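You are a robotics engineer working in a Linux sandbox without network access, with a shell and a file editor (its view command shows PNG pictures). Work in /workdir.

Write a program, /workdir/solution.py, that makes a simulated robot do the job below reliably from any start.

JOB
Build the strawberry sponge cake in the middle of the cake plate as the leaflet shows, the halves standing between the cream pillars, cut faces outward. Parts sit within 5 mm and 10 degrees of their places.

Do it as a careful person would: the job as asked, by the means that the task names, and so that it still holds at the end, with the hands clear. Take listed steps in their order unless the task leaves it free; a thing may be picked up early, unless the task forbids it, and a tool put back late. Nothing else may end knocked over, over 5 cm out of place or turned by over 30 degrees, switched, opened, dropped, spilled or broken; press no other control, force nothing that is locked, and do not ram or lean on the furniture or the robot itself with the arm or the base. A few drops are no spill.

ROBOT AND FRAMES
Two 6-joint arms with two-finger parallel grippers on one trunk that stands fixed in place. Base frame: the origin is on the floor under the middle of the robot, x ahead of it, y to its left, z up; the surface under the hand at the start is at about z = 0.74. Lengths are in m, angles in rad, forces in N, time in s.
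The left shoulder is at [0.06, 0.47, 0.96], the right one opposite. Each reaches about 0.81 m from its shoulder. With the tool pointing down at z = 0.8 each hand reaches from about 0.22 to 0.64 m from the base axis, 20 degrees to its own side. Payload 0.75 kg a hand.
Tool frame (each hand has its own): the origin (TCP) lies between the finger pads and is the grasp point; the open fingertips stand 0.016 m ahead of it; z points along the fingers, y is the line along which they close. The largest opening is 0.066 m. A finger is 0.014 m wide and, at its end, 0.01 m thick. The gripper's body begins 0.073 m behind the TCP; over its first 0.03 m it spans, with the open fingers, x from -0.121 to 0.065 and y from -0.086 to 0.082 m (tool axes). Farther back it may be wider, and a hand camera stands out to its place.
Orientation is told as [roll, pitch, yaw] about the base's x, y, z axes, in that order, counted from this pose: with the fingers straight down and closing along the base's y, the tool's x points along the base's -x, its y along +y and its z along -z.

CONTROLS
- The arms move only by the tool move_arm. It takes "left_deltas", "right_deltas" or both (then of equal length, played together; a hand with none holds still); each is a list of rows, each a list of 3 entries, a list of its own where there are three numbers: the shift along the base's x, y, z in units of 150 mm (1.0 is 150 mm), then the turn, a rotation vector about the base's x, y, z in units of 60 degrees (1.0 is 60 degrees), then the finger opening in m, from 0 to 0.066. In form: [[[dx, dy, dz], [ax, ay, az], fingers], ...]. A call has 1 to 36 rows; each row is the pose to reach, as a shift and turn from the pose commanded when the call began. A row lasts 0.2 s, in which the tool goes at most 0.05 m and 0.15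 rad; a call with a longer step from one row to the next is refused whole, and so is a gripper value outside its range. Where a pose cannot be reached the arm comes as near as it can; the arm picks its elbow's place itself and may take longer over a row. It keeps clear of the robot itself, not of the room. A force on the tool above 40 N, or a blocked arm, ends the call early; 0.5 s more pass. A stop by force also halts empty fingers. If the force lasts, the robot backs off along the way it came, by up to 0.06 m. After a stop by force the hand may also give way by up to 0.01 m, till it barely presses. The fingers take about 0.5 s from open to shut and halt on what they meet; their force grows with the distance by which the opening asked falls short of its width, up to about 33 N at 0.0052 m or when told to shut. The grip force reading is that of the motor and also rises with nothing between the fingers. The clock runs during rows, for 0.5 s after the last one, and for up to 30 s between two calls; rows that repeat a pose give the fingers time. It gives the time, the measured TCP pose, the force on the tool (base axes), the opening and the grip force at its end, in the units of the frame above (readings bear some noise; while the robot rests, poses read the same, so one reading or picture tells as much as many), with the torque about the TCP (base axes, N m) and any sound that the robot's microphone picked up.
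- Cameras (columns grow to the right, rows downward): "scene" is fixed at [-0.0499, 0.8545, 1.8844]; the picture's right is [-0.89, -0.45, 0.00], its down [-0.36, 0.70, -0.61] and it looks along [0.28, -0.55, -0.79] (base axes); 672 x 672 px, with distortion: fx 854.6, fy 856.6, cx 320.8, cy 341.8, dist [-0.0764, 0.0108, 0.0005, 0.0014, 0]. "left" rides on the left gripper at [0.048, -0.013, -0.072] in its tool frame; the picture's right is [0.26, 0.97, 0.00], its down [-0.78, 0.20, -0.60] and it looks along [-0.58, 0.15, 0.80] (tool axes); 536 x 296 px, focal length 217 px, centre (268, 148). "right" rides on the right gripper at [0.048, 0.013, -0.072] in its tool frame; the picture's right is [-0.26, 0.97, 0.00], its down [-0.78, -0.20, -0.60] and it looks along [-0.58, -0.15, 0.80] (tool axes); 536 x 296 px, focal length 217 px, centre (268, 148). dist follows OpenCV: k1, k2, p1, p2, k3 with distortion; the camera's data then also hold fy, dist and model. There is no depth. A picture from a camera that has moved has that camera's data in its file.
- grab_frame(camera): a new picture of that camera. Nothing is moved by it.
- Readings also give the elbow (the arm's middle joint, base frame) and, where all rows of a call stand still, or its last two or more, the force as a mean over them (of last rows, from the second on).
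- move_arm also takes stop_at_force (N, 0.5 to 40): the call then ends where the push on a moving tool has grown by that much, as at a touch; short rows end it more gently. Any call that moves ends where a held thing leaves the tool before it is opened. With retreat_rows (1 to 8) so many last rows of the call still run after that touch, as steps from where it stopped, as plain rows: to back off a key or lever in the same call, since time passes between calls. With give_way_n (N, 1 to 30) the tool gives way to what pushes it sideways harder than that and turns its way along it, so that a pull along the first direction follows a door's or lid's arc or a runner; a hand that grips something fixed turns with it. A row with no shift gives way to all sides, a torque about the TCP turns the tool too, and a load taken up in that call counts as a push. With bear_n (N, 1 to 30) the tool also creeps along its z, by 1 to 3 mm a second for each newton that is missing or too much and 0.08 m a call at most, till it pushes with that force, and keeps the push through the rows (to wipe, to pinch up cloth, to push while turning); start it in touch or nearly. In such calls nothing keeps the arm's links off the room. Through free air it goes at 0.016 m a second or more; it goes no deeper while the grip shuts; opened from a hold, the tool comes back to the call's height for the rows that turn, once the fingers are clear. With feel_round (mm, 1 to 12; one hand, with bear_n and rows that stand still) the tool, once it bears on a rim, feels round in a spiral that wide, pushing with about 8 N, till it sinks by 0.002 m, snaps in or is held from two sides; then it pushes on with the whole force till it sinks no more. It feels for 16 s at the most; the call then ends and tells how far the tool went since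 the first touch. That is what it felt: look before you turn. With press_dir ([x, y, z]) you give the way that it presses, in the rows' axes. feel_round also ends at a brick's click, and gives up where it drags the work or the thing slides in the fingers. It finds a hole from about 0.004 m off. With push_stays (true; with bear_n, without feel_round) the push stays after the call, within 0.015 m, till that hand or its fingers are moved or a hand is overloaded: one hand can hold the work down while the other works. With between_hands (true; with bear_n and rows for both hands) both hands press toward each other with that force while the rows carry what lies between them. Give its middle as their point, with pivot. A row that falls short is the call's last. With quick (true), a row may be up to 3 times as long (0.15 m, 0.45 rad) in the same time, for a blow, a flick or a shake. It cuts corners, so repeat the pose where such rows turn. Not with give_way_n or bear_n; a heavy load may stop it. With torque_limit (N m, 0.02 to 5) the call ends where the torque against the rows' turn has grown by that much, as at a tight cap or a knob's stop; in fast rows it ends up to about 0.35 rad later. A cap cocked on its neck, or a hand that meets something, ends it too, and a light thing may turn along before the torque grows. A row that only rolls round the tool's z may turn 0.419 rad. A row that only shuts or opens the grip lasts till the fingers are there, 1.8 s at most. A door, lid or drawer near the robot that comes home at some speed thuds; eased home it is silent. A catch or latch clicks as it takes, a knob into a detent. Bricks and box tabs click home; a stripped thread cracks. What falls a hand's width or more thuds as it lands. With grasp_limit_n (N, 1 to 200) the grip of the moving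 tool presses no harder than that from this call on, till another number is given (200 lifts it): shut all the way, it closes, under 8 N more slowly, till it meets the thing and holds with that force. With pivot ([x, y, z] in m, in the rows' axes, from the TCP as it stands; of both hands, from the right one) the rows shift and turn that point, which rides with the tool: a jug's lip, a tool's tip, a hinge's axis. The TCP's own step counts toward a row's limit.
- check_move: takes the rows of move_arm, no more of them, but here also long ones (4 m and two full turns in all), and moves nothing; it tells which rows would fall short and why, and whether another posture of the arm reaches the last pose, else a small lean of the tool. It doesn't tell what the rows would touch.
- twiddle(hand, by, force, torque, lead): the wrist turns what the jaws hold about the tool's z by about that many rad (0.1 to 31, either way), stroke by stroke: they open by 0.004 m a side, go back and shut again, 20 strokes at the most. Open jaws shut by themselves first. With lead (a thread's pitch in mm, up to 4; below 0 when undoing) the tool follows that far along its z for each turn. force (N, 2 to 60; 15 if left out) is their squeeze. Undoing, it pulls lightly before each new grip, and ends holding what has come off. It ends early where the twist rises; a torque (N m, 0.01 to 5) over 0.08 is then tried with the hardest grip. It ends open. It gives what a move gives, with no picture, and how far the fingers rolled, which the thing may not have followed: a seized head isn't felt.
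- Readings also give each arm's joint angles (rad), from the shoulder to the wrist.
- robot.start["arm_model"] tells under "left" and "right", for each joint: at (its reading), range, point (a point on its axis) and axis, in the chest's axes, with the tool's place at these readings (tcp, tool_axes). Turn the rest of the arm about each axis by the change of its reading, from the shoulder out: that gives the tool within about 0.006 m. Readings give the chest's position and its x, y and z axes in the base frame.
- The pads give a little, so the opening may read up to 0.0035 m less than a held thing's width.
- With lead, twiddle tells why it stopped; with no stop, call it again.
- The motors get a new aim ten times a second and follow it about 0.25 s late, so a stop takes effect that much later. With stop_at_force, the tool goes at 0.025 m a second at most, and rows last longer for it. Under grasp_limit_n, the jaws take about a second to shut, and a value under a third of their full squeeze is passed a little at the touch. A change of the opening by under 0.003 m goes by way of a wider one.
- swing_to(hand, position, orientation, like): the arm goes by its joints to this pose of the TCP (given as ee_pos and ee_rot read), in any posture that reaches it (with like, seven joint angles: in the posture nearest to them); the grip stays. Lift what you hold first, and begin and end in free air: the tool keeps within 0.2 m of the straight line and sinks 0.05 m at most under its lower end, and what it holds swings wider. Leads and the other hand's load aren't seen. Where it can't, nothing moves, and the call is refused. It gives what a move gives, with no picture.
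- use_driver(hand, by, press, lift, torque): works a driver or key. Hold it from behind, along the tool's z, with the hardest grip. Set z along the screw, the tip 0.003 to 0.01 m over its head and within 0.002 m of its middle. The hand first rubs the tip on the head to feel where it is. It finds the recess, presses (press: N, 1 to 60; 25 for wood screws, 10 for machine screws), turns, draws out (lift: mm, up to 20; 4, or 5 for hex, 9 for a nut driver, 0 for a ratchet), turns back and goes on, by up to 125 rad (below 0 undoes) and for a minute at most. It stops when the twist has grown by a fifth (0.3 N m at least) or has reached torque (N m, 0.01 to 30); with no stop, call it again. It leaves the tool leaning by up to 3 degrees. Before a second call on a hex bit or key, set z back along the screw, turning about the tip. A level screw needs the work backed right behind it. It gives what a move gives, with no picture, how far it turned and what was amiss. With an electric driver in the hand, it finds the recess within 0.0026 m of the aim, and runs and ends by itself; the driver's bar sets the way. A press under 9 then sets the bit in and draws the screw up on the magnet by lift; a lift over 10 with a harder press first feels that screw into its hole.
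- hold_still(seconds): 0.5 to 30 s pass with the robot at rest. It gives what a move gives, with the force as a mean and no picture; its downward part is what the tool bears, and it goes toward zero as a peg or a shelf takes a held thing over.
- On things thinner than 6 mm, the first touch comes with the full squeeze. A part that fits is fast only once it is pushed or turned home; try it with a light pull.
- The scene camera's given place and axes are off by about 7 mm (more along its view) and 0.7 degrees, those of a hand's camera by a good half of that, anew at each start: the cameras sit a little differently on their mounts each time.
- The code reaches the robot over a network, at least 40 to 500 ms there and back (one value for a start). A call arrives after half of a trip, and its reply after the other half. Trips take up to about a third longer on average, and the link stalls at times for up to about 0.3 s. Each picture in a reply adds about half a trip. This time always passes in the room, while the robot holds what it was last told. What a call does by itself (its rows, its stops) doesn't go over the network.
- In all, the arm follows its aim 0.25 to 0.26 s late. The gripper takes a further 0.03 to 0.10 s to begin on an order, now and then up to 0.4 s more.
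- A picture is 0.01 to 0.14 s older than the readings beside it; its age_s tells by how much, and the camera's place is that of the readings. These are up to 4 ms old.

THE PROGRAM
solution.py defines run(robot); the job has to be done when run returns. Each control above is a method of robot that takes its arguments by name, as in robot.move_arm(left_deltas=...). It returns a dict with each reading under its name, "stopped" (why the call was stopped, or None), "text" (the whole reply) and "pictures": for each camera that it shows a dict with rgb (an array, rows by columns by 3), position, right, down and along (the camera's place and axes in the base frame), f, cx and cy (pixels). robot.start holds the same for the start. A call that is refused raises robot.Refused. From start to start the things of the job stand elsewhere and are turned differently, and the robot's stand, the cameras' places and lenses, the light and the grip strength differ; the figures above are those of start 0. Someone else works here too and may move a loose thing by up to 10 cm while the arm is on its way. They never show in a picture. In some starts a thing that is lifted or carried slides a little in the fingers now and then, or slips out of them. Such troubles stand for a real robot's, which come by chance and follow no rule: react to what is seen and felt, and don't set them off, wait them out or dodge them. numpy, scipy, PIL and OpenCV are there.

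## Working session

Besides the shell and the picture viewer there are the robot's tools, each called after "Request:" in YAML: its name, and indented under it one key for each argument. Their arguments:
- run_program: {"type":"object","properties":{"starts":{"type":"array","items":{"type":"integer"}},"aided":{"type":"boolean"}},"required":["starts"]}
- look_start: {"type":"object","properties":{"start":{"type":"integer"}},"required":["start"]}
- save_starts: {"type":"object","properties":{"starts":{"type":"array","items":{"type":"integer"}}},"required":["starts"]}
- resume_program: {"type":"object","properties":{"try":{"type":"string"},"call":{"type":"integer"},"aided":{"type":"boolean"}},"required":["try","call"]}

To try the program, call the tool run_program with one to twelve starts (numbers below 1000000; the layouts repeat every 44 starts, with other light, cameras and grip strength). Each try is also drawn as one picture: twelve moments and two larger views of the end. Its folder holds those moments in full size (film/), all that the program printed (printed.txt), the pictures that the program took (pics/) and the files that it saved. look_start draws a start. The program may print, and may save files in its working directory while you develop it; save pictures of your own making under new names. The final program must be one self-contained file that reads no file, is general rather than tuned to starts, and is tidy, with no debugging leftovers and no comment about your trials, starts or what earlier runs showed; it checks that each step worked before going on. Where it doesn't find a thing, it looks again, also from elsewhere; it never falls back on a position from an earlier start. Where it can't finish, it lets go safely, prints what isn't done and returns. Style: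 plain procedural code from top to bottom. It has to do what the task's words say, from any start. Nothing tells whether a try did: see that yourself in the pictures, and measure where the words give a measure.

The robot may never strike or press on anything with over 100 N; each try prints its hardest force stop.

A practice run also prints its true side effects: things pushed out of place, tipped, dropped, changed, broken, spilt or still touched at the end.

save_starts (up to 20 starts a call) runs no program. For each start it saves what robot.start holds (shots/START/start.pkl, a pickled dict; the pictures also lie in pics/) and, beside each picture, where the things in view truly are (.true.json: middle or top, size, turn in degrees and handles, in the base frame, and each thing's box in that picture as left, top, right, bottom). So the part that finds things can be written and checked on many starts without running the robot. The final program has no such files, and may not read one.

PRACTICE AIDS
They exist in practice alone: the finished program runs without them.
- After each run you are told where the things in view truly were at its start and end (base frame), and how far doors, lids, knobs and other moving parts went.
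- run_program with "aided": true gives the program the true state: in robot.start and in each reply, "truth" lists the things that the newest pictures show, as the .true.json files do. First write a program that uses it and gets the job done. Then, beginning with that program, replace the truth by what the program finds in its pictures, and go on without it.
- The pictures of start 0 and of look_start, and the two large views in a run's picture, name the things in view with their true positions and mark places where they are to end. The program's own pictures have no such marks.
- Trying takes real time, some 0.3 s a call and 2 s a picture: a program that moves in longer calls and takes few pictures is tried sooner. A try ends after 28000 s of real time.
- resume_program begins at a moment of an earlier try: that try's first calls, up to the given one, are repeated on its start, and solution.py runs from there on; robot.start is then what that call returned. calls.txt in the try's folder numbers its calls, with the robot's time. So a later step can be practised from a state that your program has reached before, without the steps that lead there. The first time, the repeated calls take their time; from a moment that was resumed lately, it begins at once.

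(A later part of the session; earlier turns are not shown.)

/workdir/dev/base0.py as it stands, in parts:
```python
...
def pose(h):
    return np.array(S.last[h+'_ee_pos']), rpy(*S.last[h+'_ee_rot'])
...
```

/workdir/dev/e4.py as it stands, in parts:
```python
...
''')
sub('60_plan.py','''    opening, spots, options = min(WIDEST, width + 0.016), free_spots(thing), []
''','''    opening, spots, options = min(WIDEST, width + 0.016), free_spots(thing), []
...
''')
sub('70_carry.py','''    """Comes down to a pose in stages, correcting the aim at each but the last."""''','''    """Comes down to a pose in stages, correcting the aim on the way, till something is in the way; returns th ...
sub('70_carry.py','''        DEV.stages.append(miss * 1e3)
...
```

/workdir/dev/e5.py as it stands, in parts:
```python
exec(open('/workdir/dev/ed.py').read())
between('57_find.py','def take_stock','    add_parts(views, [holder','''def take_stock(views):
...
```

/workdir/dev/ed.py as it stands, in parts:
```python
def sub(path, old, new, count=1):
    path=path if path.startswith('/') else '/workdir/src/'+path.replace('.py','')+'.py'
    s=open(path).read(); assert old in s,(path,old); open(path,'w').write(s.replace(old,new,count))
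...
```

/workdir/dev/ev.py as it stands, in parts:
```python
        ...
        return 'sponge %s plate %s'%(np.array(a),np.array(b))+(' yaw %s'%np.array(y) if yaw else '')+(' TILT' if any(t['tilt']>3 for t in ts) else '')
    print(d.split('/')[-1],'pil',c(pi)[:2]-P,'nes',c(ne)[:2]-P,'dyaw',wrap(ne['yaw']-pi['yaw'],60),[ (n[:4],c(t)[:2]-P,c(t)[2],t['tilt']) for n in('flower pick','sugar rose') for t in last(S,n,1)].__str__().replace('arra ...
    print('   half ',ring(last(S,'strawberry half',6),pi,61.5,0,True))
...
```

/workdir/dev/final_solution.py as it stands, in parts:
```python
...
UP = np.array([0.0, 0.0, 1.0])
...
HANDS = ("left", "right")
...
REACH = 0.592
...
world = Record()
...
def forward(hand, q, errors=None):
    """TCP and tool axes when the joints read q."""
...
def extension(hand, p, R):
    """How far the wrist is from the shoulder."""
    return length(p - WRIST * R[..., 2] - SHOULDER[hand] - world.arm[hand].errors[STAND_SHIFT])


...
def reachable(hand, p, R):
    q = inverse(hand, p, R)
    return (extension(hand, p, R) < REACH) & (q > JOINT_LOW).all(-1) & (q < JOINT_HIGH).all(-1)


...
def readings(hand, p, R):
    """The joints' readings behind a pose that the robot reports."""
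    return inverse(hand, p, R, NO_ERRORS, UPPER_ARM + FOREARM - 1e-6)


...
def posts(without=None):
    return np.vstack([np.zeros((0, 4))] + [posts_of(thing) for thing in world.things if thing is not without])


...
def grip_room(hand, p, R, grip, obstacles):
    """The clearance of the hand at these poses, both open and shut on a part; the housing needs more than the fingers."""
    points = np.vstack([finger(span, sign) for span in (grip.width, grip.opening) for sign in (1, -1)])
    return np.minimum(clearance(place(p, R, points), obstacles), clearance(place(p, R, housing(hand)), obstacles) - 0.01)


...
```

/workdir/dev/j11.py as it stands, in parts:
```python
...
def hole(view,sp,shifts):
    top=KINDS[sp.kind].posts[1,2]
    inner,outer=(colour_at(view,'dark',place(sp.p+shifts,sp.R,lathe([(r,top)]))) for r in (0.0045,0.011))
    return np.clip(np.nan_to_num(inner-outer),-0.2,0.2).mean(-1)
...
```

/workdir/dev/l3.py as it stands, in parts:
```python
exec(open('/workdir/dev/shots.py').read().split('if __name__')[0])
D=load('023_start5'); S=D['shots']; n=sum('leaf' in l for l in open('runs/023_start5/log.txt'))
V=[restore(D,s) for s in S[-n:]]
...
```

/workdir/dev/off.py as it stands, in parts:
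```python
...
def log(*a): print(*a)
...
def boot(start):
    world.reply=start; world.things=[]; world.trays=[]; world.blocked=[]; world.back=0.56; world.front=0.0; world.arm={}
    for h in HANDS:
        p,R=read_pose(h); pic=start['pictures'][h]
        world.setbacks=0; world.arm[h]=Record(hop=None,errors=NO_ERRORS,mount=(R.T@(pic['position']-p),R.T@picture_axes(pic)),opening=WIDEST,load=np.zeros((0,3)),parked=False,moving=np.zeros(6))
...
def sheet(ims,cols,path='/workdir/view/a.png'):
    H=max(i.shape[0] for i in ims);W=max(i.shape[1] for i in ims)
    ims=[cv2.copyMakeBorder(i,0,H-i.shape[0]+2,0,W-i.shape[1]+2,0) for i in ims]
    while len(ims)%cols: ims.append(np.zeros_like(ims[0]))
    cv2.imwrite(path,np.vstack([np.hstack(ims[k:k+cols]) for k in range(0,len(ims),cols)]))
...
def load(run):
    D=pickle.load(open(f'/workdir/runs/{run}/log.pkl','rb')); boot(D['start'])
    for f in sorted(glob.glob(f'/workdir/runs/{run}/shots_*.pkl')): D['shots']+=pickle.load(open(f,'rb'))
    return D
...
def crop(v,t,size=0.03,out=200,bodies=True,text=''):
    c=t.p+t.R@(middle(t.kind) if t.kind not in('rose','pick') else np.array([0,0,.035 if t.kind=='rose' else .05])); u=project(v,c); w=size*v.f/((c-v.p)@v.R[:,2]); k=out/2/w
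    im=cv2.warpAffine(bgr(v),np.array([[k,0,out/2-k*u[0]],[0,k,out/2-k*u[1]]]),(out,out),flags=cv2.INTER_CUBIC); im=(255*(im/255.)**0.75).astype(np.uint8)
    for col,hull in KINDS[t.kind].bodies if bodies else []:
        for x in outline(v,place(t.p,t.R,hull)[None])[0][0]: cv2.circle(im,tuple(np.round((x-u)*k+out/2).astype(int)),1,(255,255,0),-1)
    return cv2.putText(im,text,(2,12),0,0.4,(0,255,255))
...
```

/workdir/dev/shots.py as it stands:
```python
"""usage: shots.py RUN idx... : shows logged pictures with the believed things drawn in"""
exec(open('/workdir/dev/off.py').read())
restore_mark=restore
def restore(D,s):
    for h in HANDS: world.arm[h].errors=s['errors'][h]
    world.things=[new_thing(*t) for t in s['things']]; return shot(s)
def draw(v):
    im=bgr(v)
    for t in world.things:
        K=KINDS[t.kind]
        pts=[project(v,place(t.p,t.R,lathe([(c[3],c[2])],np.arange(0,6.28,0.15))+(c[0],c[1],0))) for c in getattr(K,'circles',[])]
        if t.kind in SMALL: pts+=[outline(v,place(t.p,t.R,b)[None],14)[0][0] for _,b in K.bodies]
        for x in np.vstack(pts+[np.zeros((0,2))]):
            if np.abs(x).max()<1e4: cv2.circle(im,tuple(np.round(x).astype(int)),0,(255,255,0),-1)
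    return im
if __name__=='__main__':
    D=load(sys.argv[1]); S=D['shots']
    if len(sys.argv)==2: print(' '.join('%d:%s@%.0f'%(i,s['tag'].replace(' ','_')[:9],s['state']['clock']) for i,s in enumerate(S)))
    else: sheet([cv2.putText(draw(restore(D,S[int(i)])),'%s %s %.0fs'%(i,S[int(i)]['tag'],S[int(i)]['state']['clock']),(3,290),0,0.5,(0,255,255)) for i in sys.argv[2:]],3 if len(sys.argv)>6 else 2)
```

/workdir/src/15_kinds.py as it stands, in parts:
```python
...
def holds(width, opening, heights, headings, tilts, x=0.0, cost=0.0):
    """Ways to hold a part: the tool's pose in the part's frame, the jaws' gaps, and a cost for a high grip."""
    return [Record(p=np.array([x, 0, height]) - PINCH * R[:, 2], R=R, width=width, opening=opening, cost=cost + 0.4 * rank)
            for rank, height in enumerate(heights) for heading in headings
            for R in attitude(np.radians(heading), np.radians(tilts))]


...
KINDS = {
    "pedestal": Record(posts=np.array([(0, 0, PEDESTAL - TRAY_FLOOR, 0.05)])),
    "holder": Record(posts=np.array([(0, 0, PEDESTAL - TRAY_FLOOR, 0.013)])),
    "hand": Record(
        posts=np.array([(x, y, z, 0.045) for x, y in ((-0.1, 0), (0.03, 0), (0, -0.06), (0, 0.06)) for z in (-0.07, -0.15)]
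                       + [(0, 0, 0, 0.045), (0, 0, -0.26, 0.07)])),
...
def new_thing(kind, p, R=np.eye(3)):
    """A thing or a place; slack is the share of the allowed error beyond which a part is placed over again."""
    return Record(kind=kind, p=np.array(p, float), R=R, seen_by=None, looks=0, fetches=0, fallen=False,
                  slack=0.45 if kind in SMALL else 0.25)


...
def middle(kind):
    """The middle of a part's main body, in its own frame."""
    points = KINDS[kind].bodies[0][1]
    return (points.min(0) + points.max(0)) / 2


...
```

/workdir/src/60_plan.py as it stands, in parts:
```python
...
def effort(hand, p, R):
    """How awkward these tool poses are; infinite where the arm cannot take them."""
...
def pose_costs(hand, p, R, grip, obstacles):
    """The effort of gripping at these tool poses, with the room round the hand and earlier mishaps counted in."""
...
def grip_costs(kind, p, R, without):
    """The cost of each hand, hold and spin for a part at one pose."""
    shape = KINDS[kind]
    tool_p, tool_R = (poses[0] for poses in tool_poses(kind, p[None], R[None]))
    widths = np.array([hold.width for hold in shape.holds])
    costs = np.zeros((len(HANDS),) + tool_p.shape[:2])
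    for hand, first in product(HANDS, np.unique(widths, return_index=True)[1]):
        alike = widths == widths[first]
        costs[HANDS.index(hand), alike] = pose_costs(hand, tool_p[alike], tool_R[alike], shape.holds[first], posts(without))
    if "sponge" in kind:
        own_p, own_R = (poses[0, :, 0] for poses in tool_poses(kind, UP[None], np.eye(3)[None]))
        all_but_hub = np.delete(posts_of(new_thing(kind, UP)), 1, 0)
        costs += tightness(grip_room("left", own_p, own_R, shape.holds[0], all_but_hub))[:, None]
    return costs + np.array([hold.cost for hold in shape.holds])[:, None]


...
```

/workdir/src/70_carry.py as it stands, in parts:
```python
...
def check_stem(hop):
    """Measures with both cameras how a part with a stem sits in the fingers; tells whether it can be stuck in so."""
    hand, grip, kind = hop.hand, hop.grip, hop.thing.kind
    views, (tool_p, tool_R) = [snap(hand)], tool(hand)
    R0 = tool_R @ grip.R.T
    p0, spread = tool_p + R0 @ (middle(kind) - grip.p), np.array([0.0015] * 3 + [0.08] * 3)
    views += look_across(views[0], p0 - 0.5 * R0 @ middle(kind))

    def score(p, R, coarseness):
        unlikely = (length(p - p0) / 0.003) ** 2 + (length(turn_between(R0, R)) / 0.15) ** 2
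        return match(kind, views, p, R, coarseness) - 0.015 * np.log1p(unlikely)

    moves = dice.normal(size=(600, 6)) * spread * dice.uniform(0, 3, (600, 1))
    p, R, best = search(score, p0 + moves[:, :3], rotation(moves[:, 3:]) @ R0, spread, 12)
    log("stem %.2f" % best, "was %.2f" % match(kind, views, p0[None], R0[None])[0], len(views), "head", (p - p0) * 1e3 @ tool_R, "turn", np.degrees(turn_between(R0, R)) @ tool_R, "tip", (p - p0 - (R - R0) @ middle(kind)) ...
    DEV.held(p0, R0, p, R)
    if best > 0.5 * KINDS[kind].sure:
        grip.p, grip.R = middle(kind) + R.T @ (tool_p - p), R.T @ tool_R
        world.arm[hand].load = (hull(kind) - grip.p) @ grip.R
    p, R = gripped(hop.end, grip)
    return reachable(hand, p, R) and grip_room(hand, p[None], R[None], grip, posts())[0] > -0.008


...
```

```bash
cd /workdir; grep -l "held" dev/*.py; cat > dev/n1.py <<'E'
exec(open('/workdir/dev/shots.py').read().split("if __name__")[0])
ims=[]
for run in sys.argv[1:]:
    D=load(run); S=D['shots']
    for i,s in enumerate(S):
        if 'held' in s and s['tag'].startswith('pick'):
            p0,R0,p,R=s['held']
            for j in (i-1,i):
                v=restore(D,S[j])
                for (pp,RR,name) in ((p0,R0,'pred'),(p,R,'fit')):
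                    t=new_thing('pick',pp-RR@middle('pick'),RR)
                    ims.append(crop(v,t,0.06,260,text=run[-3:]+name))
                print(run,j,[ (t) for t in S[j]['truth'] or [] if 'pick' in t['name'] or 'nested' in t['name']])
sheet(ims,4)
E
python3 dev/n1.py 024_start141 024_start159 024_start153 024_start133
```

```text
dev/e3.py
dev/final_solution.py
dev/hook.py
dev/j4.py
dev/k3.py
dev/k4.py
dev/k5.py
dev/m1.py
dev/off.py
dev/story.py
024_start141 178 [{'name': 'nested sponge', 'centre': [0.498, 0.091, 0.837], 'size': [0.16, 0.158, 0.046], 'yaw': -90.0, 'tilt': 0, 'foot_top_z': [0.814, 0.86]}, {'name': 'flower pick', 'centre': [0.499, 0.091, 0.941], 'size': [0.021, 0.02, 0.082], 'yaw': -88.0, 'tilt': 5, 'foot_top_z': [0.899, 0.983]}]
024_start141 179 [{'name': 'nested sponge', 'centre': [0.498, 0.091, 0.837], 'size': [0.16, 0.158, 0.046], 'yaw': -90.0, 'tilt': 0, 'foot_top_z': [0.814, 0.86]}, {'name': 'flower pick', 'centre': [0.5, 0.091, 0.941], 'size': [0.021, 0.02, 0.082], 'yaw': -88.0, 'tilt': 5, 'foot_top_z': [0.899, 0.983]}]
024_start159 138 [{'name': 'nested sponge', 'centre': [0.472, 0.025, 0.837], 'size': [0.16, 0.158, 0.046], 'yaw': -91.0, 'tilt': 0, 'foot_top_z': [0.814, 0.86]}, {'name': 'flower pick', 'centre': [0.474, 0.022, 0.944], 'size': [0.021, 0.02, 0.082], 'yaw': -87.0, 'tilt': 4, 'foot_top_z': [0.902, 0.986]}]
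024_start159 139 [{'name': 'nested sponge', 'centre': [0.472, 0.025, 0.837], 'size': [0.16, 0.158, 0.046], 'yaw': -91.0, 'tilt': 0, 'foot_top_z': [0.814, 0.86]}, {'name': 'flower pick', 'centre': [0.474, 0.021, 0.944], 'size': [0.021, 0.02, 0.082], 'yaw': -87.0, 'tilt': 4, 'foot_top_z': [0.902, 0.986]}]
024_start153 181 [{'name': 'nested sponge', 'centre': [0.536, -0.022, 0.837], 'size': [0.16, 0.158, 0.046], 'yaw': -91.0, 'tilt': 0, 'foot_top_z': [0.814, 0.86]}, {'name': 'flower pick', 'centre': [0.54, -0.027, 0.947], 'size': [0.021, 0.02, 0.082], 'yaw': -76.0, 'tilt': 3, 'foot_top_z': [0.906, 0.989]}]
024_start153 182 [{'name': 'nested sponge', 'centre': [0.536, -0.022, 0.837], 'size': [0.16, 0.158, 0.046], 'yaw': -91.0, 'tilt': 0, 'foot_top_z': [0.814, 0.86]}, {'name': 'flower pick', 'centre': [0.54, -0.027, 0.947], 'size': [0.021, 0.02, 0.082], 'yaw': -76.0, 'tilt': 3, 'foot_top_z': [0.905, 0.989]}]
024_start133 156 [{'name': 'nested sponge', 'centre': [0.49, -0.03, 0.837], 'size': [0.16, 0.158, 0.046], 'yaw': -90.0, 'tilt': 0, 'foot_top_z': [0.814, 0.86]}, {'name': 'flower pick', 'centre': [0.489, -0.034, 0.944], 'size': [0.021, 0.02, 0.082], 'yaw': -93.0, 'tilt': 5, 'foot_top_z': [0.902, 0.986]}]
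024_start133 157 [{'name': 'nested sponge', 'centre': [0.49, -0.03, 0.837], 'size': [0.16, 0.158, 0.046], 'yaw': -90.0, 'tilt': 0, 'foot_top_z': [0.814, 0.86]}, {'name': 'flower pick', 'centre': [0.49, -0.034, 0.944], 'size': [0.021, 0.02, 0.082], 'yaw': -93.0, 'tilt': 5, 'foot_top_z': [0.902, 0.986]}]
```

View /workdir/view/a.png

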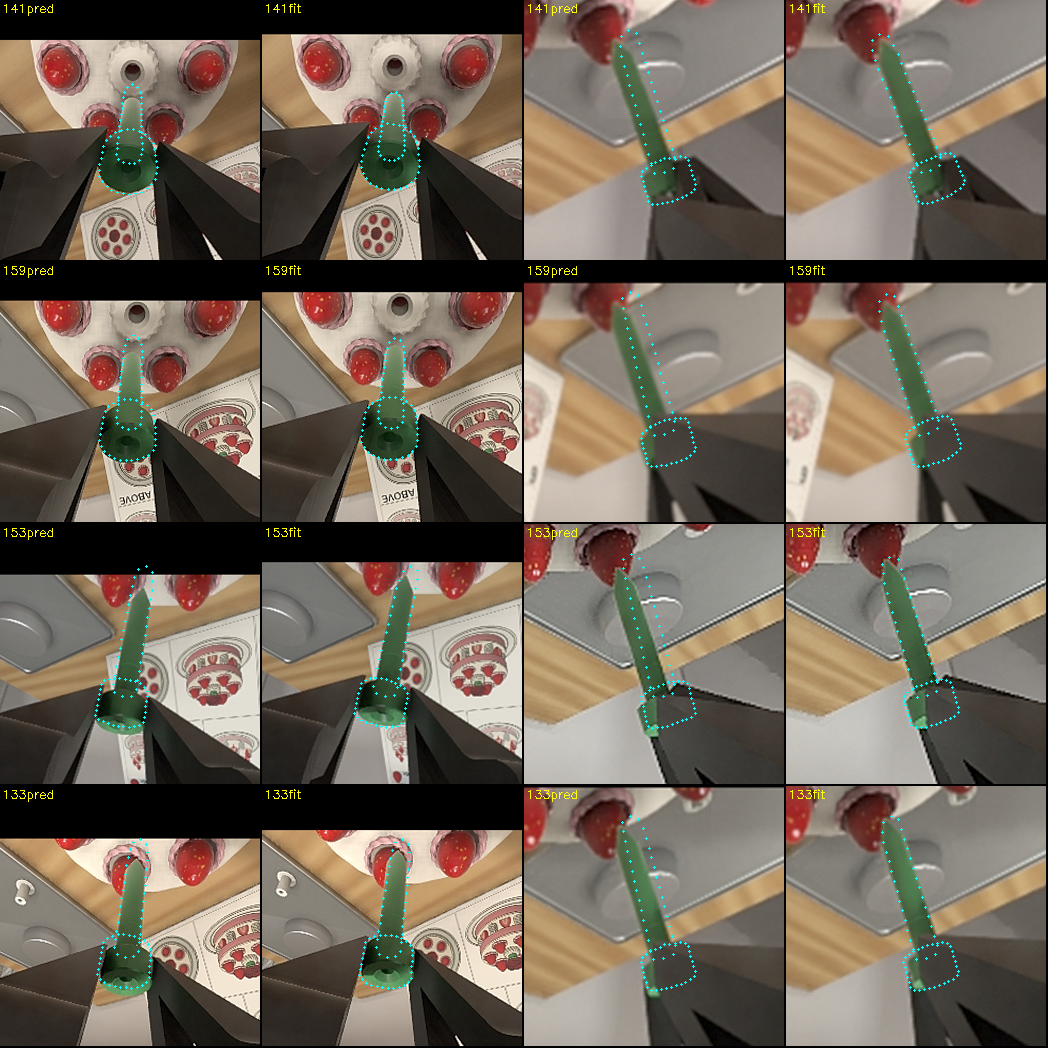

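```bash
cd /workdir; cat > dev/n2.py <<'E'
exec(open('/workdir/dev/off.py').read())
run,a,b=sys.argv[1],float(sys.argv[2]),float(sys.argv[3])
D=load(run)
for h in HANDS: world.arm[h].errors=D['errors'][h]
for m in D['moves']:
    if a<=m['clock']<=b:
        p,R=forward(m['hand'],readings(m['hand'],*m['read']))
        print('%.1f'%m['clock'],m['hand'],m['who'],len(m['poses']),'tool',(p*1e3).round(1),'z',R[:,2].round(2),'F',m['force'],'gap',m['gap'],m['ran'])
E
python3 dev/n2.py 024_start141 1168 1215; grep -n "" runs/024_start141/calls.txt | sed -n 680,705p | cut -c1-200; ls runs/024_start141 runs/024_start141/film
```

```text
1168.2 left glide<lower 4 tool [485.4 266.1 863.1] z [ 0.09 -0.09 -0.99] F [2.1, -1.2, 4.9] gap 0.036 True
1169.5 left glide<lower 4 tool [485.4 267.9 847.1] z [ 0.09 -0.09 -0.99] F [1.7, -0.6, 4.5] gap 0.036 True
1171.1 left glide<lower 5 tool [485.  267.9 832.2] z [ 0.09 -0.1  -0.99] F [-3.5, 1.1, 1.8] gap 0.036 True
1173.0 left pick_up<carry 2 tool [484.9 268.1 832. ] z [ 0.09 -0.1  -0.99] F [-1.3, 0.5, 2.8] gap 0.0201 True
1176.0 left glide<pick_up 12 tool [484.6 267.6 940.9] z [ 0.09 -0.09 -0.99] F [1.6, -0.4, -7.9] gap 0.0198 True
1178.8 left travel<carry 11 tool [498.6  94.7 985.7] z [ 0.1  -0.09 -0.99] F [-18.7, 16.5, -7.3] gap 0.0198 True
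1183.0 right travel<look_across 17 tool [ 486.9  -67.5 1045.5] z [ 0.34  0.61 -0.71] F [-10.9, -7.8, -3.3] gap 0.0659 True
1187.1 right travel<use 17 tool [ 259.7 -500.8 1032.8] z [ 0.01 -0.01 -1.  ] F [7.7, -0.7, 2.9] gap 0.0659 True
1188.9 left glide<lower 5 tool [488.1 104.  969.4] z [-0.   -0.04 -1.  ] F [-18.1, 16.6, -7.1] gap 0.0198 True
1190.2 left glide<lower 4 tool [491.5 101.8 951.8] z [-0.01 -0.03 -1.  ] F [-18.4, 15.4, -4.7] gap 0.0198 True
1191.4 left glide<lower 3 tool [494.1 100.6 949.4] z [ 0.01 -0.04 -1.  ] F [5.0, -3.7, 5.0] gap 0.0198 True
1196.1 left travel<lay_aside 20 tool [501.6  94.1 900.6] z [ 0.01 -0.04 -1.  ] F [4.5, -3.7, 3.6] gap 0.0002 False
1197.8 left glide<travel 6 tool [497.   98.1 936. ] z [ 0.   -0.04 -1.  ] F [8.7, -8.0, -3.2] gap 0.0002 True
1202.0 left travel<lay_aside 17 tool [432.  350.3 870.5] z [ 0.02 -0.03 -1.  ] F [2.4, -0.9, 5.1] gap 0.0002 True
1203.7 left glide<lay_aside 6 tool [431.7 350.6 829. ] z [ 0.02 -0.03 -1.  ] F [0.7, -0.6, 4.2] gap 0.0002 True
1205.3 left let_go<empty_hands 2 tool [431.8 351.1 828.9] z [ 0.02 -0.03 -1.  ] F [2.3, 0.0, 0.0] gap 0.036 True
1207.7 left glide<let_go 9 tool [430.5 352.4 906.3] z [ 0.01 -0.03 -1.  ] F [0.4, -0.5, -8.6] gap 0.036 True
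1209.7 left overview<search_table 2 tool [430.6 352.8 906.4] z [ 0.01 -0.02 -1.  ] F [2.2, -0.3, 0.3] gap 0.0659 True
1213.0 left travel<overview 14 tool [ 520.1  319.8 1018.9] z [ 0.13  0.32 -0.94] F [-12.4, 7.0, -5.1] gap 0.0659 True
680:680 1173.0 s move_arm
681:681 1176.0 s move_arm
682:682 1178.8 s move_arm
683:683 1178.9 s grab_frame
684:684 1183.0 s move_arm
685:685 1183.0 s grab_frame
686:686 1187.1 s move_arm
687:687 1188.9 s move_arm
688:688 1190.2 s move_arm
689:689 1191.4 s move_arm
690:690 1194.8 s move_arm
691:691 1196.1 s move_arm
692:692 1197.8 s move_arm
693:693 1202.0 s move_arm
694:694 1203.7 s move_arm
695:695 1205.3 s move_arm
696:696 1207.7 s move_arm
697:697 1209.7 s move_arm
698:698 1213.0 s move_arm
699:699 1213.1 s grab_frame
700:700 1215.3 s move_arm
701:701 1215.4 s grab_frame
702:702 1218.4 s move_arm
703:703 1218.5 s grab_frame
704:704 1220.9 s move_arm
705:705 1221.0 s grab_frame
runs/024_start141:
calls.txt
film
film.png
log.pkl
log.txt
mark_258.pkl
mark_301.pkl
mark_333.pkl
mark_669.pkl
mark_67.pkl
mark_743.pkl
mark_748.pkl
mark_796.pkl
mark_801.pkl
mark_97.pkl
pics
printed.txt
shots_00.pkl
shots_01.pkl
shots_02.pkl
shots_03.pkl
solution.py

runs/024_start141/film:
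00_0s.png
01_45s.png
02_85s.png
03_156s.png
04_222s.png
05_350s.png
06_485s.png
07_711s.png
08_834s.png
09_1031s.png
10_1208s.png
11_1463s.png
```

```bash
cd /workdir; cat > dev/n3.py <<'E'
exec(open('/workdir/dev/off.py').read())
import re
for path in sorted(glob.glob('runs/02[04]_*')+glob.glob('runs/019_*')):
    if not os.path.exists(path+'/log.pkl'): continue
    D=pickle.load(open(path+'/log.pkl','rb')); boot(D['start'])
    for h in HANDS: world.arm[h].errors=D['errors'][h]
    L=open(path+'/log.txt').read().split('\n')
    out=[]
    for i,l in enumerate(L):
        if ' stem ' in l:
            t=float(l[:7].split()[0]); M=[m for m in D['moves'] if m['clock']>t+0.1][:4]
            plan=[x for x in L[:i] if ' plan ' in x][-1].split()
            e=[];
            for m in M:
                p,R=forward(m['hand'],readings(m['hand'],*m['read'])); e.append('%.0f'%(extension(m['hand'],p,R)*1e3))
            put=re.sub(' +',' ',L[i+1].split('put')[-1]) if ' put ' in L[i+1] else 'NO'
            print(path[5:],plan[4],plan[5][0],plan[6],'/'.join(e),re.sub(r'gap \S+ \S+ ','',put))
E
python3 dev/n3.py
```

```text
020_start104 pick l 2.0 589/584/583/565  miss [ 0.9 1.3 -5.8] tilt 31 [-2.5 -0.2 4.6] [-1.5 -0.8 2.2] [-1.5 0.1 -2.6]
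020_start104 rose r 1.2 551/546/545/540  miss [ 0.5 -0.5 -1.8] tilt 50 [-1.3 -0.5 3.5] [ 0.2 0.3 -2.3] [ 0.7 -0.3 -0.4]
020_start106 pick l 1.7 595/594/592/574  miss [ 0.1 0.5 -2.7] tilt 22 [-0.6 -0.8 4.4] [-1.5 0. -5.2] [-0. 0.2 2.9]
020_start106 rose r 0.7 575/572/568/560  miss [ 0.2 -1.3 -2.1] tilt 23 [-0.5 2.1 4.2] [ 0.5 -0.2 -5. ] [ 1.1 -0.2 2.2]
020_start108 pick l 0.6 596/590/587/569  miss [-0.8 0.3 -4.4] tilt 5 [ 0.7 -1.4 2.1] [-0.7 0.5 1.1] [-0.3 -0.5 0.7]
020_start108 rose l 1.2 546/541/540/535  miss [-1.1 -0.7 -1.2] tilt 51 [-0.5 0.9 0.9] [-0.2 0.1 -2.8] [-1.1 -1.4 -0.9]
020_start114 pick l 2.7 580/578/576/564  miss [ 1.1 -1.3 -2.2] tilt 52 [-0.6 -0.7 4.6] [-2.7 0.2 -0.5] [-1.9 0.3 -0.8]
020_start114 rose r 0.8 570/565/565/558  miss [ 0.5 -0.3 -2. ] tilt 45 [-0.3 -1. -0.1] [0.5 1.1 0.2] [ 0.1 -0.4 -1.5]
020_start117 pick l 3.3 514/514/514/518 NO
020_start117 pick l 3.5 594/591/589/579  miss [-0.3 -0. -9.2] tilt 55 [1.1 1.3 9.8] [-0.2 0.6 0.6] [ 0.7 -0.1 0.3]
020_start117 rose l 2.6 591/589/587/584  miss [-0.5 -0. -1.4] tilt 58 [ 1. 1. -1.9] [ 1.5 1.4 -2.4] [0.6 0.7 0.5]
020_start120 pick l 1.6 354/346/346/367 NO
020_start120 pick l 4.9 531/528/528/524  miss [ 0.4 -0.2 -0.5] tilt 70 [ 0.1 1. -1.3] [-0.2 -0. -0.2] [-0.3 0.5 -0.8]
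020_start120 rose r 1.5 573/569/569/562  miss [ 0.1 -0.1 -1.9] tilt 47 [-1. 1.8 6.6] [ 0.7 0.6 -1.3] [-0.4 -0.2 -3.1]
020_start88 pick l 1.2 596/598/595/575  miss [-0.1 0.1 -2.7] tilt 14 [-0.4 -0.9 1.8] [-0. 1.4 -2.9] [-0.5 1.2 4.3]
020_start88 rose r 0.7 574/571/568/559  miss [-0.1 -2. -2.2] tilt 28 [-1.3 1.2 -1.3] [-0.1 -1.5 -1.9] [ 1.2 -0.7 1.5]
020_start93 pick l 0.3 596/596/593/574  miss [-1. 0. -4.5] tilt 4 [ 0.4 -0.4 1.2] [-1. 0.3 -0.3] [-1.5 0.5 3.2]
020_start93 rose l 0.8 571/566/564/555  miss [ 0.2 0.9 -2.6] tilt 29 [-2.4 -0. 2.6] [-0.2 0.2 -0.2] [-0.1 -0.1 -1.6]
020_start96 pick l 3.1 575/572/570/562  miss [ 0.1 -0.9 -2. ] tilt 57 [-0.8 -0.3 1.7] [-0.9 0.3 -2.1] [-0.7 0.1 -0.4]
020_start96 rose r 0.7 578/573/570/560  miss [ 0.1 -0.9 -2.2] tilt 20 [-1.6 0.5 -0.6] [-0.1 0.9 0.7] [ 1.3 -1. 0.5]
020_start98 pick l 1.0 597/595/598/582  miss [ 0.1 -0.4 -2.6] tilt 9 [-0.9 2. -1.3] [ 1.5 -0.8 4.1] [-1.5 1.5 -3.1]
020_start98 rose l 0.8 549/545/543/534  miss [ 0.2 0.4 -1.3] tilt 39 [-0.3 1. -0.4] [ 0.5 0.6 -1.8] [0.8 0. 0.7]
024_start133 pick l 2.0 593/589/585/568  miss [ 0.3 0.2 -7.2] tilt 29 [-0.8 1. 2.2] [-0.9 0.6 2.1] [-0.2 -1.1 1.1]
024_start133 rose r 1.4 498/493/490/485  miss [-1.3 -0.5 -1.8] tilt 48 [-1. 0.4 3.5] [ 0.1 -1. -2.8] [ 1.6 -0.4 -0.2]
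024_start134 pick l 1.5 595/590/590/570  miss [ 0.1 0.4 -0.8] tilt 21 [-0.4 -0.8 -3.5] [ 0.1 -0.2 5. ] [-0.3 0.6 -2.1]
024_start134 rose r 0.6 548/543/542/534  miss [ 0. -0.3 -1.8] tilt 37 [-0.3 0.6 0.1] [-0.2 0.2 -0.9] [-0.6 -0.2 -0.7]
024_start136 pick l 1.0 595/594/593/575  miss [-0.6 1.2 -1.4] tilt 13 [ 0.7 -2.1 3.1] [ 0.5 0.6 -2.1] [-0.9 0.8 -0.4]
024_start136 rose r 1.4 570/567/567/563  miss [-0.8 -0.7 -1.6] tilt 54 [ 0.7 -0.9 -0.2] [ 0.6 0.4 -0.5] [-0. -0. 0.5]
024_start138 pick l 2.2 583/577/577/562  miss [-0.2 0.7 -2.5] tilt 36 [-1.5 0.1 -2.2] [ 0.4 -0.7 1.6] [-0.8 -0.2 -2.8]
024_start138 rose r 1.3 572/565/563/555  miss [ 0.1 -0.9 -2.5] tilt 22 [-2.4 -0.2 -4.1] [0.3 0.5 2.9] [-0.3 1. 0.1]
024_start141 pick l 0.6 597/597/596/591 NO
024_start144 pick l 2.0 589/585/581/564  miss [-0.4 -0.6 -3.2] tilt 29 [-0.8 0.4 -1.2] [-0.4 0.5 -1.6] [-0. -0.5 5.2]
024_start144 rose r 1.6 578/576/574/570  miss [-1.6 -0.5 -1.6] tilt 51 [ 1.8 -0.6 -0.4] [-0.6 0.2 0.5] [-0.5 0.7 1.3]
024_start147 pick l 2.4 573/570/568/556  miss [-0.4 0.4 -4. ] tilt 44 [ 0.2 -0.8 -1.7] [-1. 0.7 -2.1] [-0.2 0. 0.2]
024_start147 rose l 4.3 577/575/574/575  miss [ -1.3 5.9 -29.5] tilt 69 [-0.1 0.4 -2.8] [-0.7 0.4 -0.5] [ 0.2 0.1 -0.4]
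024_start147 rose l 4.3 576/576/576/577  miss [-3.1 -1.9 -3.2] tilt 78 [ 0.9 0.9 -3.2] [0.7 0.2 0.1] [-0.1 -0.1 -1.2]
024_start149 pick l 3.0 583/581/579/569  miss [-0.2 0. -3.9] tilt 54 [-1.8 -2.1 -0.1] [1.9 2.7 0.3] [-2.9 -1. 1.9]
024_start149 rose r 0.7 578/572/572/562  miss [-1. 0.7 -1.9] tilt 30 [ 0.6 -0.6 -2.2] [-0.4 -0.6 1.8] [-0.3 -1.5 -0.4]
024_start153 pick l 2.2 581/575/574/561  miss [-1.5 0.4 -6.1] tilt 37 [-0.5 0.4 5.4] [ 1.2 -0.3 2. ] [ 1.2 1.4 -2. ]
024_start153 rose r 1.2 528/526/523/518  miss [-1.3 -0.6 -1.3] tilt 49 [ 0.4 -0.3 5.6] [ 0.6 -1.3 -4.2] [ 0.4 -0.1 -2.1]
024_start159 pick l 1.0 597/593/590/570  miss [ 0.2 -0.1 -3.9] tilt 12 [-1.5 -0. -1.4] [ 0.6 -0.1 5.5] [0.4 0.7 2.2]
024_start159 rose r 1.3 513/511/508/503  miss [-0.9 0.6 -2.1] tilt 51 [-0.7 -0.2 4.3] [-0.4 -0.3 -3.5] [-0.1 0.4 -0.9]
024_start163 pick l 1.5 594/588/586/568  miss [-0.7 0.4 -6.1] tilt 21 [-1.2 0.1 -0.2] [-0.3 1.2 3.4] [0.9 0.2 2.4]
024_start163 rose r 2.0 545/541/539/533  miss [-0.8 -0.2 -2.1] tilt 46 [ 0.6 -0.3 4.5] [-0. -0.8 -4.8] [-0.4 -0.2 -2.2]
```

```bash
cd /workdir; python3 - <<'E'
exec(open('dev/ed.py').read())
sub('60_plan.py','''        costs[HANDS.index(hand), alike] = pose_costs(hand, tool_p[alike], tool_R[alike], shape.holds[first], posts(without))
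''','''        costs[HANDS.index(hand), alike] = pose_costs(hand, tool_p[alike], tool_R[alike], shape.holds[first], posts(without))
    if shape.sunk and R[2, 2] > 0.98:
        costs = np.maximum(costs, [effort(hand, tool_p + shape.sunk * UP, tool_R) for hand in HANDS])
''')
sub('60_plan.py','''"""The cost of each hand, hold and spin for a part at one pose."""''','''"""The cost of each hand, hold and spin for a part at one pose; a stem must also be brought over its hole."""''')
sub('70_carry.py','''    return reachable(hand, p, R) and grip_room(hand, p[None], R[None], grip, posts())[0] > -0.008
''','''    within_reach = reachable(hand, p, R) and extension(hand, p + KINDS[kind].sunk * UP, R) < REACH + 0.007
    return within_reach and grip_room(hand, p[None], R[None], grip, posts())[0] > -0.008
''')
E
cat dev/ed.py; cat dev/ev.py; grep -n "plan .*sponge\|OFFSET\|sight\|put\|MARK\|grasp" runs/024_start147/log.txt | sed 's/array//g; s/np.float64//g; s/  */ /g; s/\[ /[/g' | awk '/MARK nested|MARK pillared/{p=1} /MARK half|MARK berry/{p=0} p' | cut -c1-200
```

```text
def sub(path, old, new, count=1):
    path=path if path.startswith('/') else '/workdir/src/'+path.replace('.py','')+'.py'
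    s=open(path).read(); assert old in s,(path,old); open(path,'w').write(s.replace(old,new,count))
def between(path, a, b, new):
    path=path if path.startswith('/') else '/workdir/src/'+path.replace('.py','')+'.py'
    s=open(path).read(); i=s.index(a); j=s.index(b,i+1) if b else len(s); open(path,'w').write(s[:i]+new+s[j:])
"""usage: ev.py PREFIX : true end errors from the truth in the logged shots"""
import glob,pickle,sys,numpy as np
np.set_printoptions(precision=1,suppress=True,linewidth=200)
def wrap(a,p): return (a+p/2)%p-p/2
def last(S,name,n,cond=lambda t:True):
    out=[]
    for s in S[::-1]:
        for t in s['truth'] or []:
            if t['name']==name and cond(t) and len(out)<n and all(np.linalg.norm(np.subtract(t['centre'],o['centre']))>0.02 for o in out): out.append(t)
        if len(out)>=n: break
    return out
for d in sorted(glob.glob('/workdir/runs/'+sys.argv[1]+'*')):
    S=[s for f in sorted(glob.glob(d+'/shots_*.pkl')) for s in pickle.load(open(f,'rb'))]
    if not S or not S[-1]['truth']: continue
    c=lambda t:np.array(t['centre'])*1e3
    pl=last(S,'cake plate',1)[0]; P=c(pl)[:2]
    pi=last(S,'pillared sponge',1)[0]; ne=last(S,'nested sponge',1)[0]
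    def ring(ts,base,r,phase,yaw=False):
        a=[];b=[];y=[]
        for t in ts:
            v=c(t)[:2]-c(base)[:2]; ang=np.degrees(np.arctan2(v[1],v[0])); k=base['yaw']+phase+60*np.round((ang-base['yaw']-phase)/60)
            g=r*np.array([np.cos(np.radians(k)),np.sin(np.radians(k))])
            a.append(np.linalg.norm(v-g)); b.append(np.linalg.norm(c(t)[:2]-P-g)); y.append(wrap(t['yaw']-k,360))
        return 'sponge %s plate %s'%(np.array(a),np.array(b))+(' yaw %s'%np.array(y) if yaw else '')+(' TILT' if any(t['tilt']>3 for t in ts) else '')
    print(d.split('/')[-1],'pil',c(pi)[:2]-P,'nes',c(ne)[:2]-P,'dyaw',wrap(ne['yaw']-pi['yaw'],60),[ (n[:4],c(t)[:2]-P,c(t)[2],t['tilt']) for n in('flower pick','sugar rose') for t in last(S,n,1)].__str__().replace('array','').replace('np.float64',''))
    print('   half ',ring(last(S,'strawberry half',6),pi,61.5,0,True))
    print('   berry',ring(last(S,'hulled strawberry',6),ne,56,30))
16: 165.4 359 29 MARK pillared sponge call 92
17: 165.4 359 29 plan pillared sponge left 1.1 [668.3 362.6 774. ] [621.7 65.9 750. ] None
20: 172.3 371 29 sight left [('pla', ([0.1, 0. ]), (-0.0))]
21: 172.3 371 29 plan pillared sponge left 1.1 [668.3 362.6 774. ] [621.8 65.9 750. ] None
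24: 179.6 383 30 sight left [('pil', ([0.4, -0.6]), (-0.5))]
25: 179.6 383 30 plan pillared sponge left 1.1 [668.7 362. 774. ] [621.8 65.9 750. ] None
27: 188.9 397 30 grasp left pillared sponge miss [1. 0.2 -0.8] tilt 38 h 56 [-0.1 2.5 0.3] [0.3 0.4 -0.7]
28: 201.8 423 31 put miss [-3.2 -0.2 -2.8] gap 51.8 51.8 tilt 38 [-1.9 -1.3 -1.5] [0.8 0.4 0.1] [0.2 -1.1 1.1]
31: 210.7 444 31 sight left [('pla', ([-0.1, -0.1]), (-0.0)), ('pil', ([4. , 1.4]), (-0.0))]
32: 210.7 444 31 OFFSET 0.88
33: 210.7 445 31 plan pillared sponge left 1.1 [625.9 67.3 750. ] [621.7 65.9 750. ] None
35: 220.0 461 31 grasp left pillared sponge miss [0.2 -0.6 0.6] tilt 38 h 56 [-0.8 -1.3 0.9] [1.1 0.8 -3. ]
36: 228.3 478 31 put miss [-1.2 1.4 -9.3] gap 51.4 51.4 tilt 38 [1.1 0.8 -3. ] [1.7 -0.3 4.3] [-0.6 1. -2.6]
39: 237.6 496 32 sight left [('pla', ([0.1, -0.3]), (-0.0)), ('pil', ([2.6, -1.4]), (-0.0))]
40: 237.6 496 32 OFFSET 0.53
41: 237.6 496 32 plan pillared sponge left 1.1 [624.3 64.5 750. ] [621.8 65.6 750. ] None
43: 247.2 514 33 grasp left pillared sponge miss [-0.4 -1.1 0.5] tilt 38 h 56 [-1.9 1.9 -3.9] [-0. 1.2 -0.1]
44: 255.3 531 33 put miss [-0.6 -0.5 -6.6] gap 51.9 51.9 tilt 38 [-0. 1.2 -0.1] [-0.7 -0. -1.5] [0.4 -0.6 -1.2]
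47: 264.0 547 33 sight left [('pla', ([-0. , 0.2]), (-0.0)), ('pil', ([2. , 1.4]), (-0.5))]
48: 264.0 547 33 OFFSET 0.46
183: 770.9 1255 74 MARK pillared sponge call 458
184: 770.9 1255 75 plan pillared sponge left 3.7 [581.2 96.7 750. ] [621.8 66. 750. ] None
186: 783.7 1272 75 grasp left pillared sponge miss [0.8 -0.5 0.9] tilt 38 h 61 [0.4 0.3 -1.7] [0. 0.6 -0.5]
187: 792.2 1294 75 put miss [-0.9 0.5 -2.7] gap 50.2 49.9 tilt 38 [0. 0.6 -0.5] [-3. 1.4 -4.5] [1.4 -1.3 3. ]
190: 801.4 1309 76 sight left [('pla', ([0.1, -0.3]), (-0.0)), ('pil', ([1.9, -0.4]), (-180.0))]
191: 801.4 1309 76 OFFSET 0.37
211: 846.5 1381 79 MARK nested sponge call 505
212: 846.5 1382 79 plan nested sponge right 10.5 [670. -255.7 774. ] [603.7 54.6 814. ] None
215: 863.5 1405 80 sight right [('pla', ([-0.1, -0.2]), (-0.0)), ('pil', ([0.8, 0.4]), (179.5))]
216: 863.5 1405 80 plan nested sponge right 10.5 [670. -255.7 774. ] [604.1 54.7 814. ] None
219: 871.5 1417 81 sight right [('nes', ([-0.1, -0.4]), (-1.5))]
220: 871.5 1417 81 plan nested sponge right 10.5 [669.9 -256.1 774. ] [604.1 54.7 814. ] None
222: 880.8 1431 82 grasp right nested sponge miss [0.4 0.6 1.1] tilt 60 h 46 [-2.4 0.4 -4. ] [1.2 1. 3.1]
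223: 893.6 1455 82 put miss [1.3 -1.6 -2.6] gap 39.5 39.5 tilt 60 [-1.2 1.7 1.6] [-1.5 1.2 0.7] [0.7 -1.6 -2.1]
226: 902.8 1471 82 sight right [('pla', ([-0.2, -0.8]), (-0.0)), ('pil', ([0., 0.]), (179.5)), ('nes', ([-1.4, 0.4]), (-0.7))]
227: 902.8 1471 82 OFFSET 4.55
228: 902.8 1471 82 plan nested sponge left 2.1 [602.7 55.1 814. ] [623. 65.3 814. ] None
231: 917.0 1492 83 sight left [('pla', ([0.1, 1. ]), (-0.0)), ('pil', ([3.4, 2. ]), (179.5)), ('nes', ([-0.3, 0.7]), (-0.5))]
232: 917.0 1492 83 plan nested sponge left 2.1 [602.4 55.8 814. ] [624.7 66.8 814. ] None
234: 925.9 1505 83 grasp left nested sponge miss [0.7 -0.1 -0.3] tilt 45 h 48 [0.7 1.4 -1.7] [-0.3 0.1 0.5]
235: 934.2 1525 83 put miss [0. 0.6 -1. ] gap 39.4 39.4 tilt 45 [-0.3 0.1 0.5] [-0.7 0.9 -2.4] [-0.3 -0.4 0.9]
238: 943.0 1541 84 sight left [('pla', ([0.1, -0. ]), (-0.0)), ('pil', ([-5.3, -1.3]), (179.5)), ('nes', ([0.2, -0.4]), (-0.8))]
239: 943.0 1541 84 OFFSET 0.57
240: 943.0 1541 84 plan nested sponge left 2.1 [624.9 66.4 814. ] [622.1 66.2 814. ] None
242: 952.4 1554 84 grasp left nested sponge miss [-1.3 -0.1 -2.4] tilt 45 h 48 [0.1 0.1 -0.5] [1.2 -0.7 2.9]
243: 960.3 1571 84 put miss [1. 2. -6.9] gap 39.6 39.6 tilt 45 [1.2 -0.7 2.9] [-0.6 0.7 1.9] [1.4 0.3 0.3]
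246: 969.5 1585 85 sight left [('pla', ([0., -0.]), (-0.0)), ('pil', ([3. , 2.3]), (179.5)), ('nes', ([0.1, -1.5]), (-0.7))]
247: 969.5 1585 85 OFFSET 0.60
248: 969.5 1586 85 plan nested sponge left 2.1 [622.2 64.7 814. ] [623.6 67.3 814. ] None
250: 978.8 1599 85 grasp left nested sponge miss [1.7 0.7 -0.6] tilt 45 h 48 [-0.2 0.7 -2.7] [0.6 0.7 -1.2]
251: 986.9 1617 85 put miss [-3.4 -0.6 -5.5] gap 39.7 39.7 tilt 45 [0.6 0.7 -1.2] [1.2 1.2 -0.1] [1.1 0.3 0.4]
254: 995.9 1633 86 sight left [('pla', ([0.3, 0.1]), (-0.0)), ('pil', ([-2.3, -2.1]), (179.5)), ('nes', ([4.7, 0.4]), (-0.1))]
255: 995.9 1633 86 OFFSET 1.18
256: 995.9 1633 86 plan nested sponge left 2.2 [628.3 67.6 814. ] [622.6 66.3 814. ] None
258:1005.4 1645 86 grasp left nested sponge miss [0.6 0.4 0.3] tilt 45 h 48 [-0.6 0.7 -3.3] [-0.4 0.2 -0.9]
259:1013.5 1662 86 put miss [-0.8 0.7 -7.6] gap 39.6 39.6 tilt 45 [-0.4 0.2 -0.9] [-0.1 0.7 0.4] [0.7 -0.1 -1.1]
262:1022.5 1675 87 sight left [('pla', ([-0.2, 0. ]), (-0.0)), ('pil', ([-0.3, 0.3]), (179.5)), ('nes', ([1.7, -0.7]), (-0.5))]
263:1022.5 1675 87 OFFSET 0.44
```

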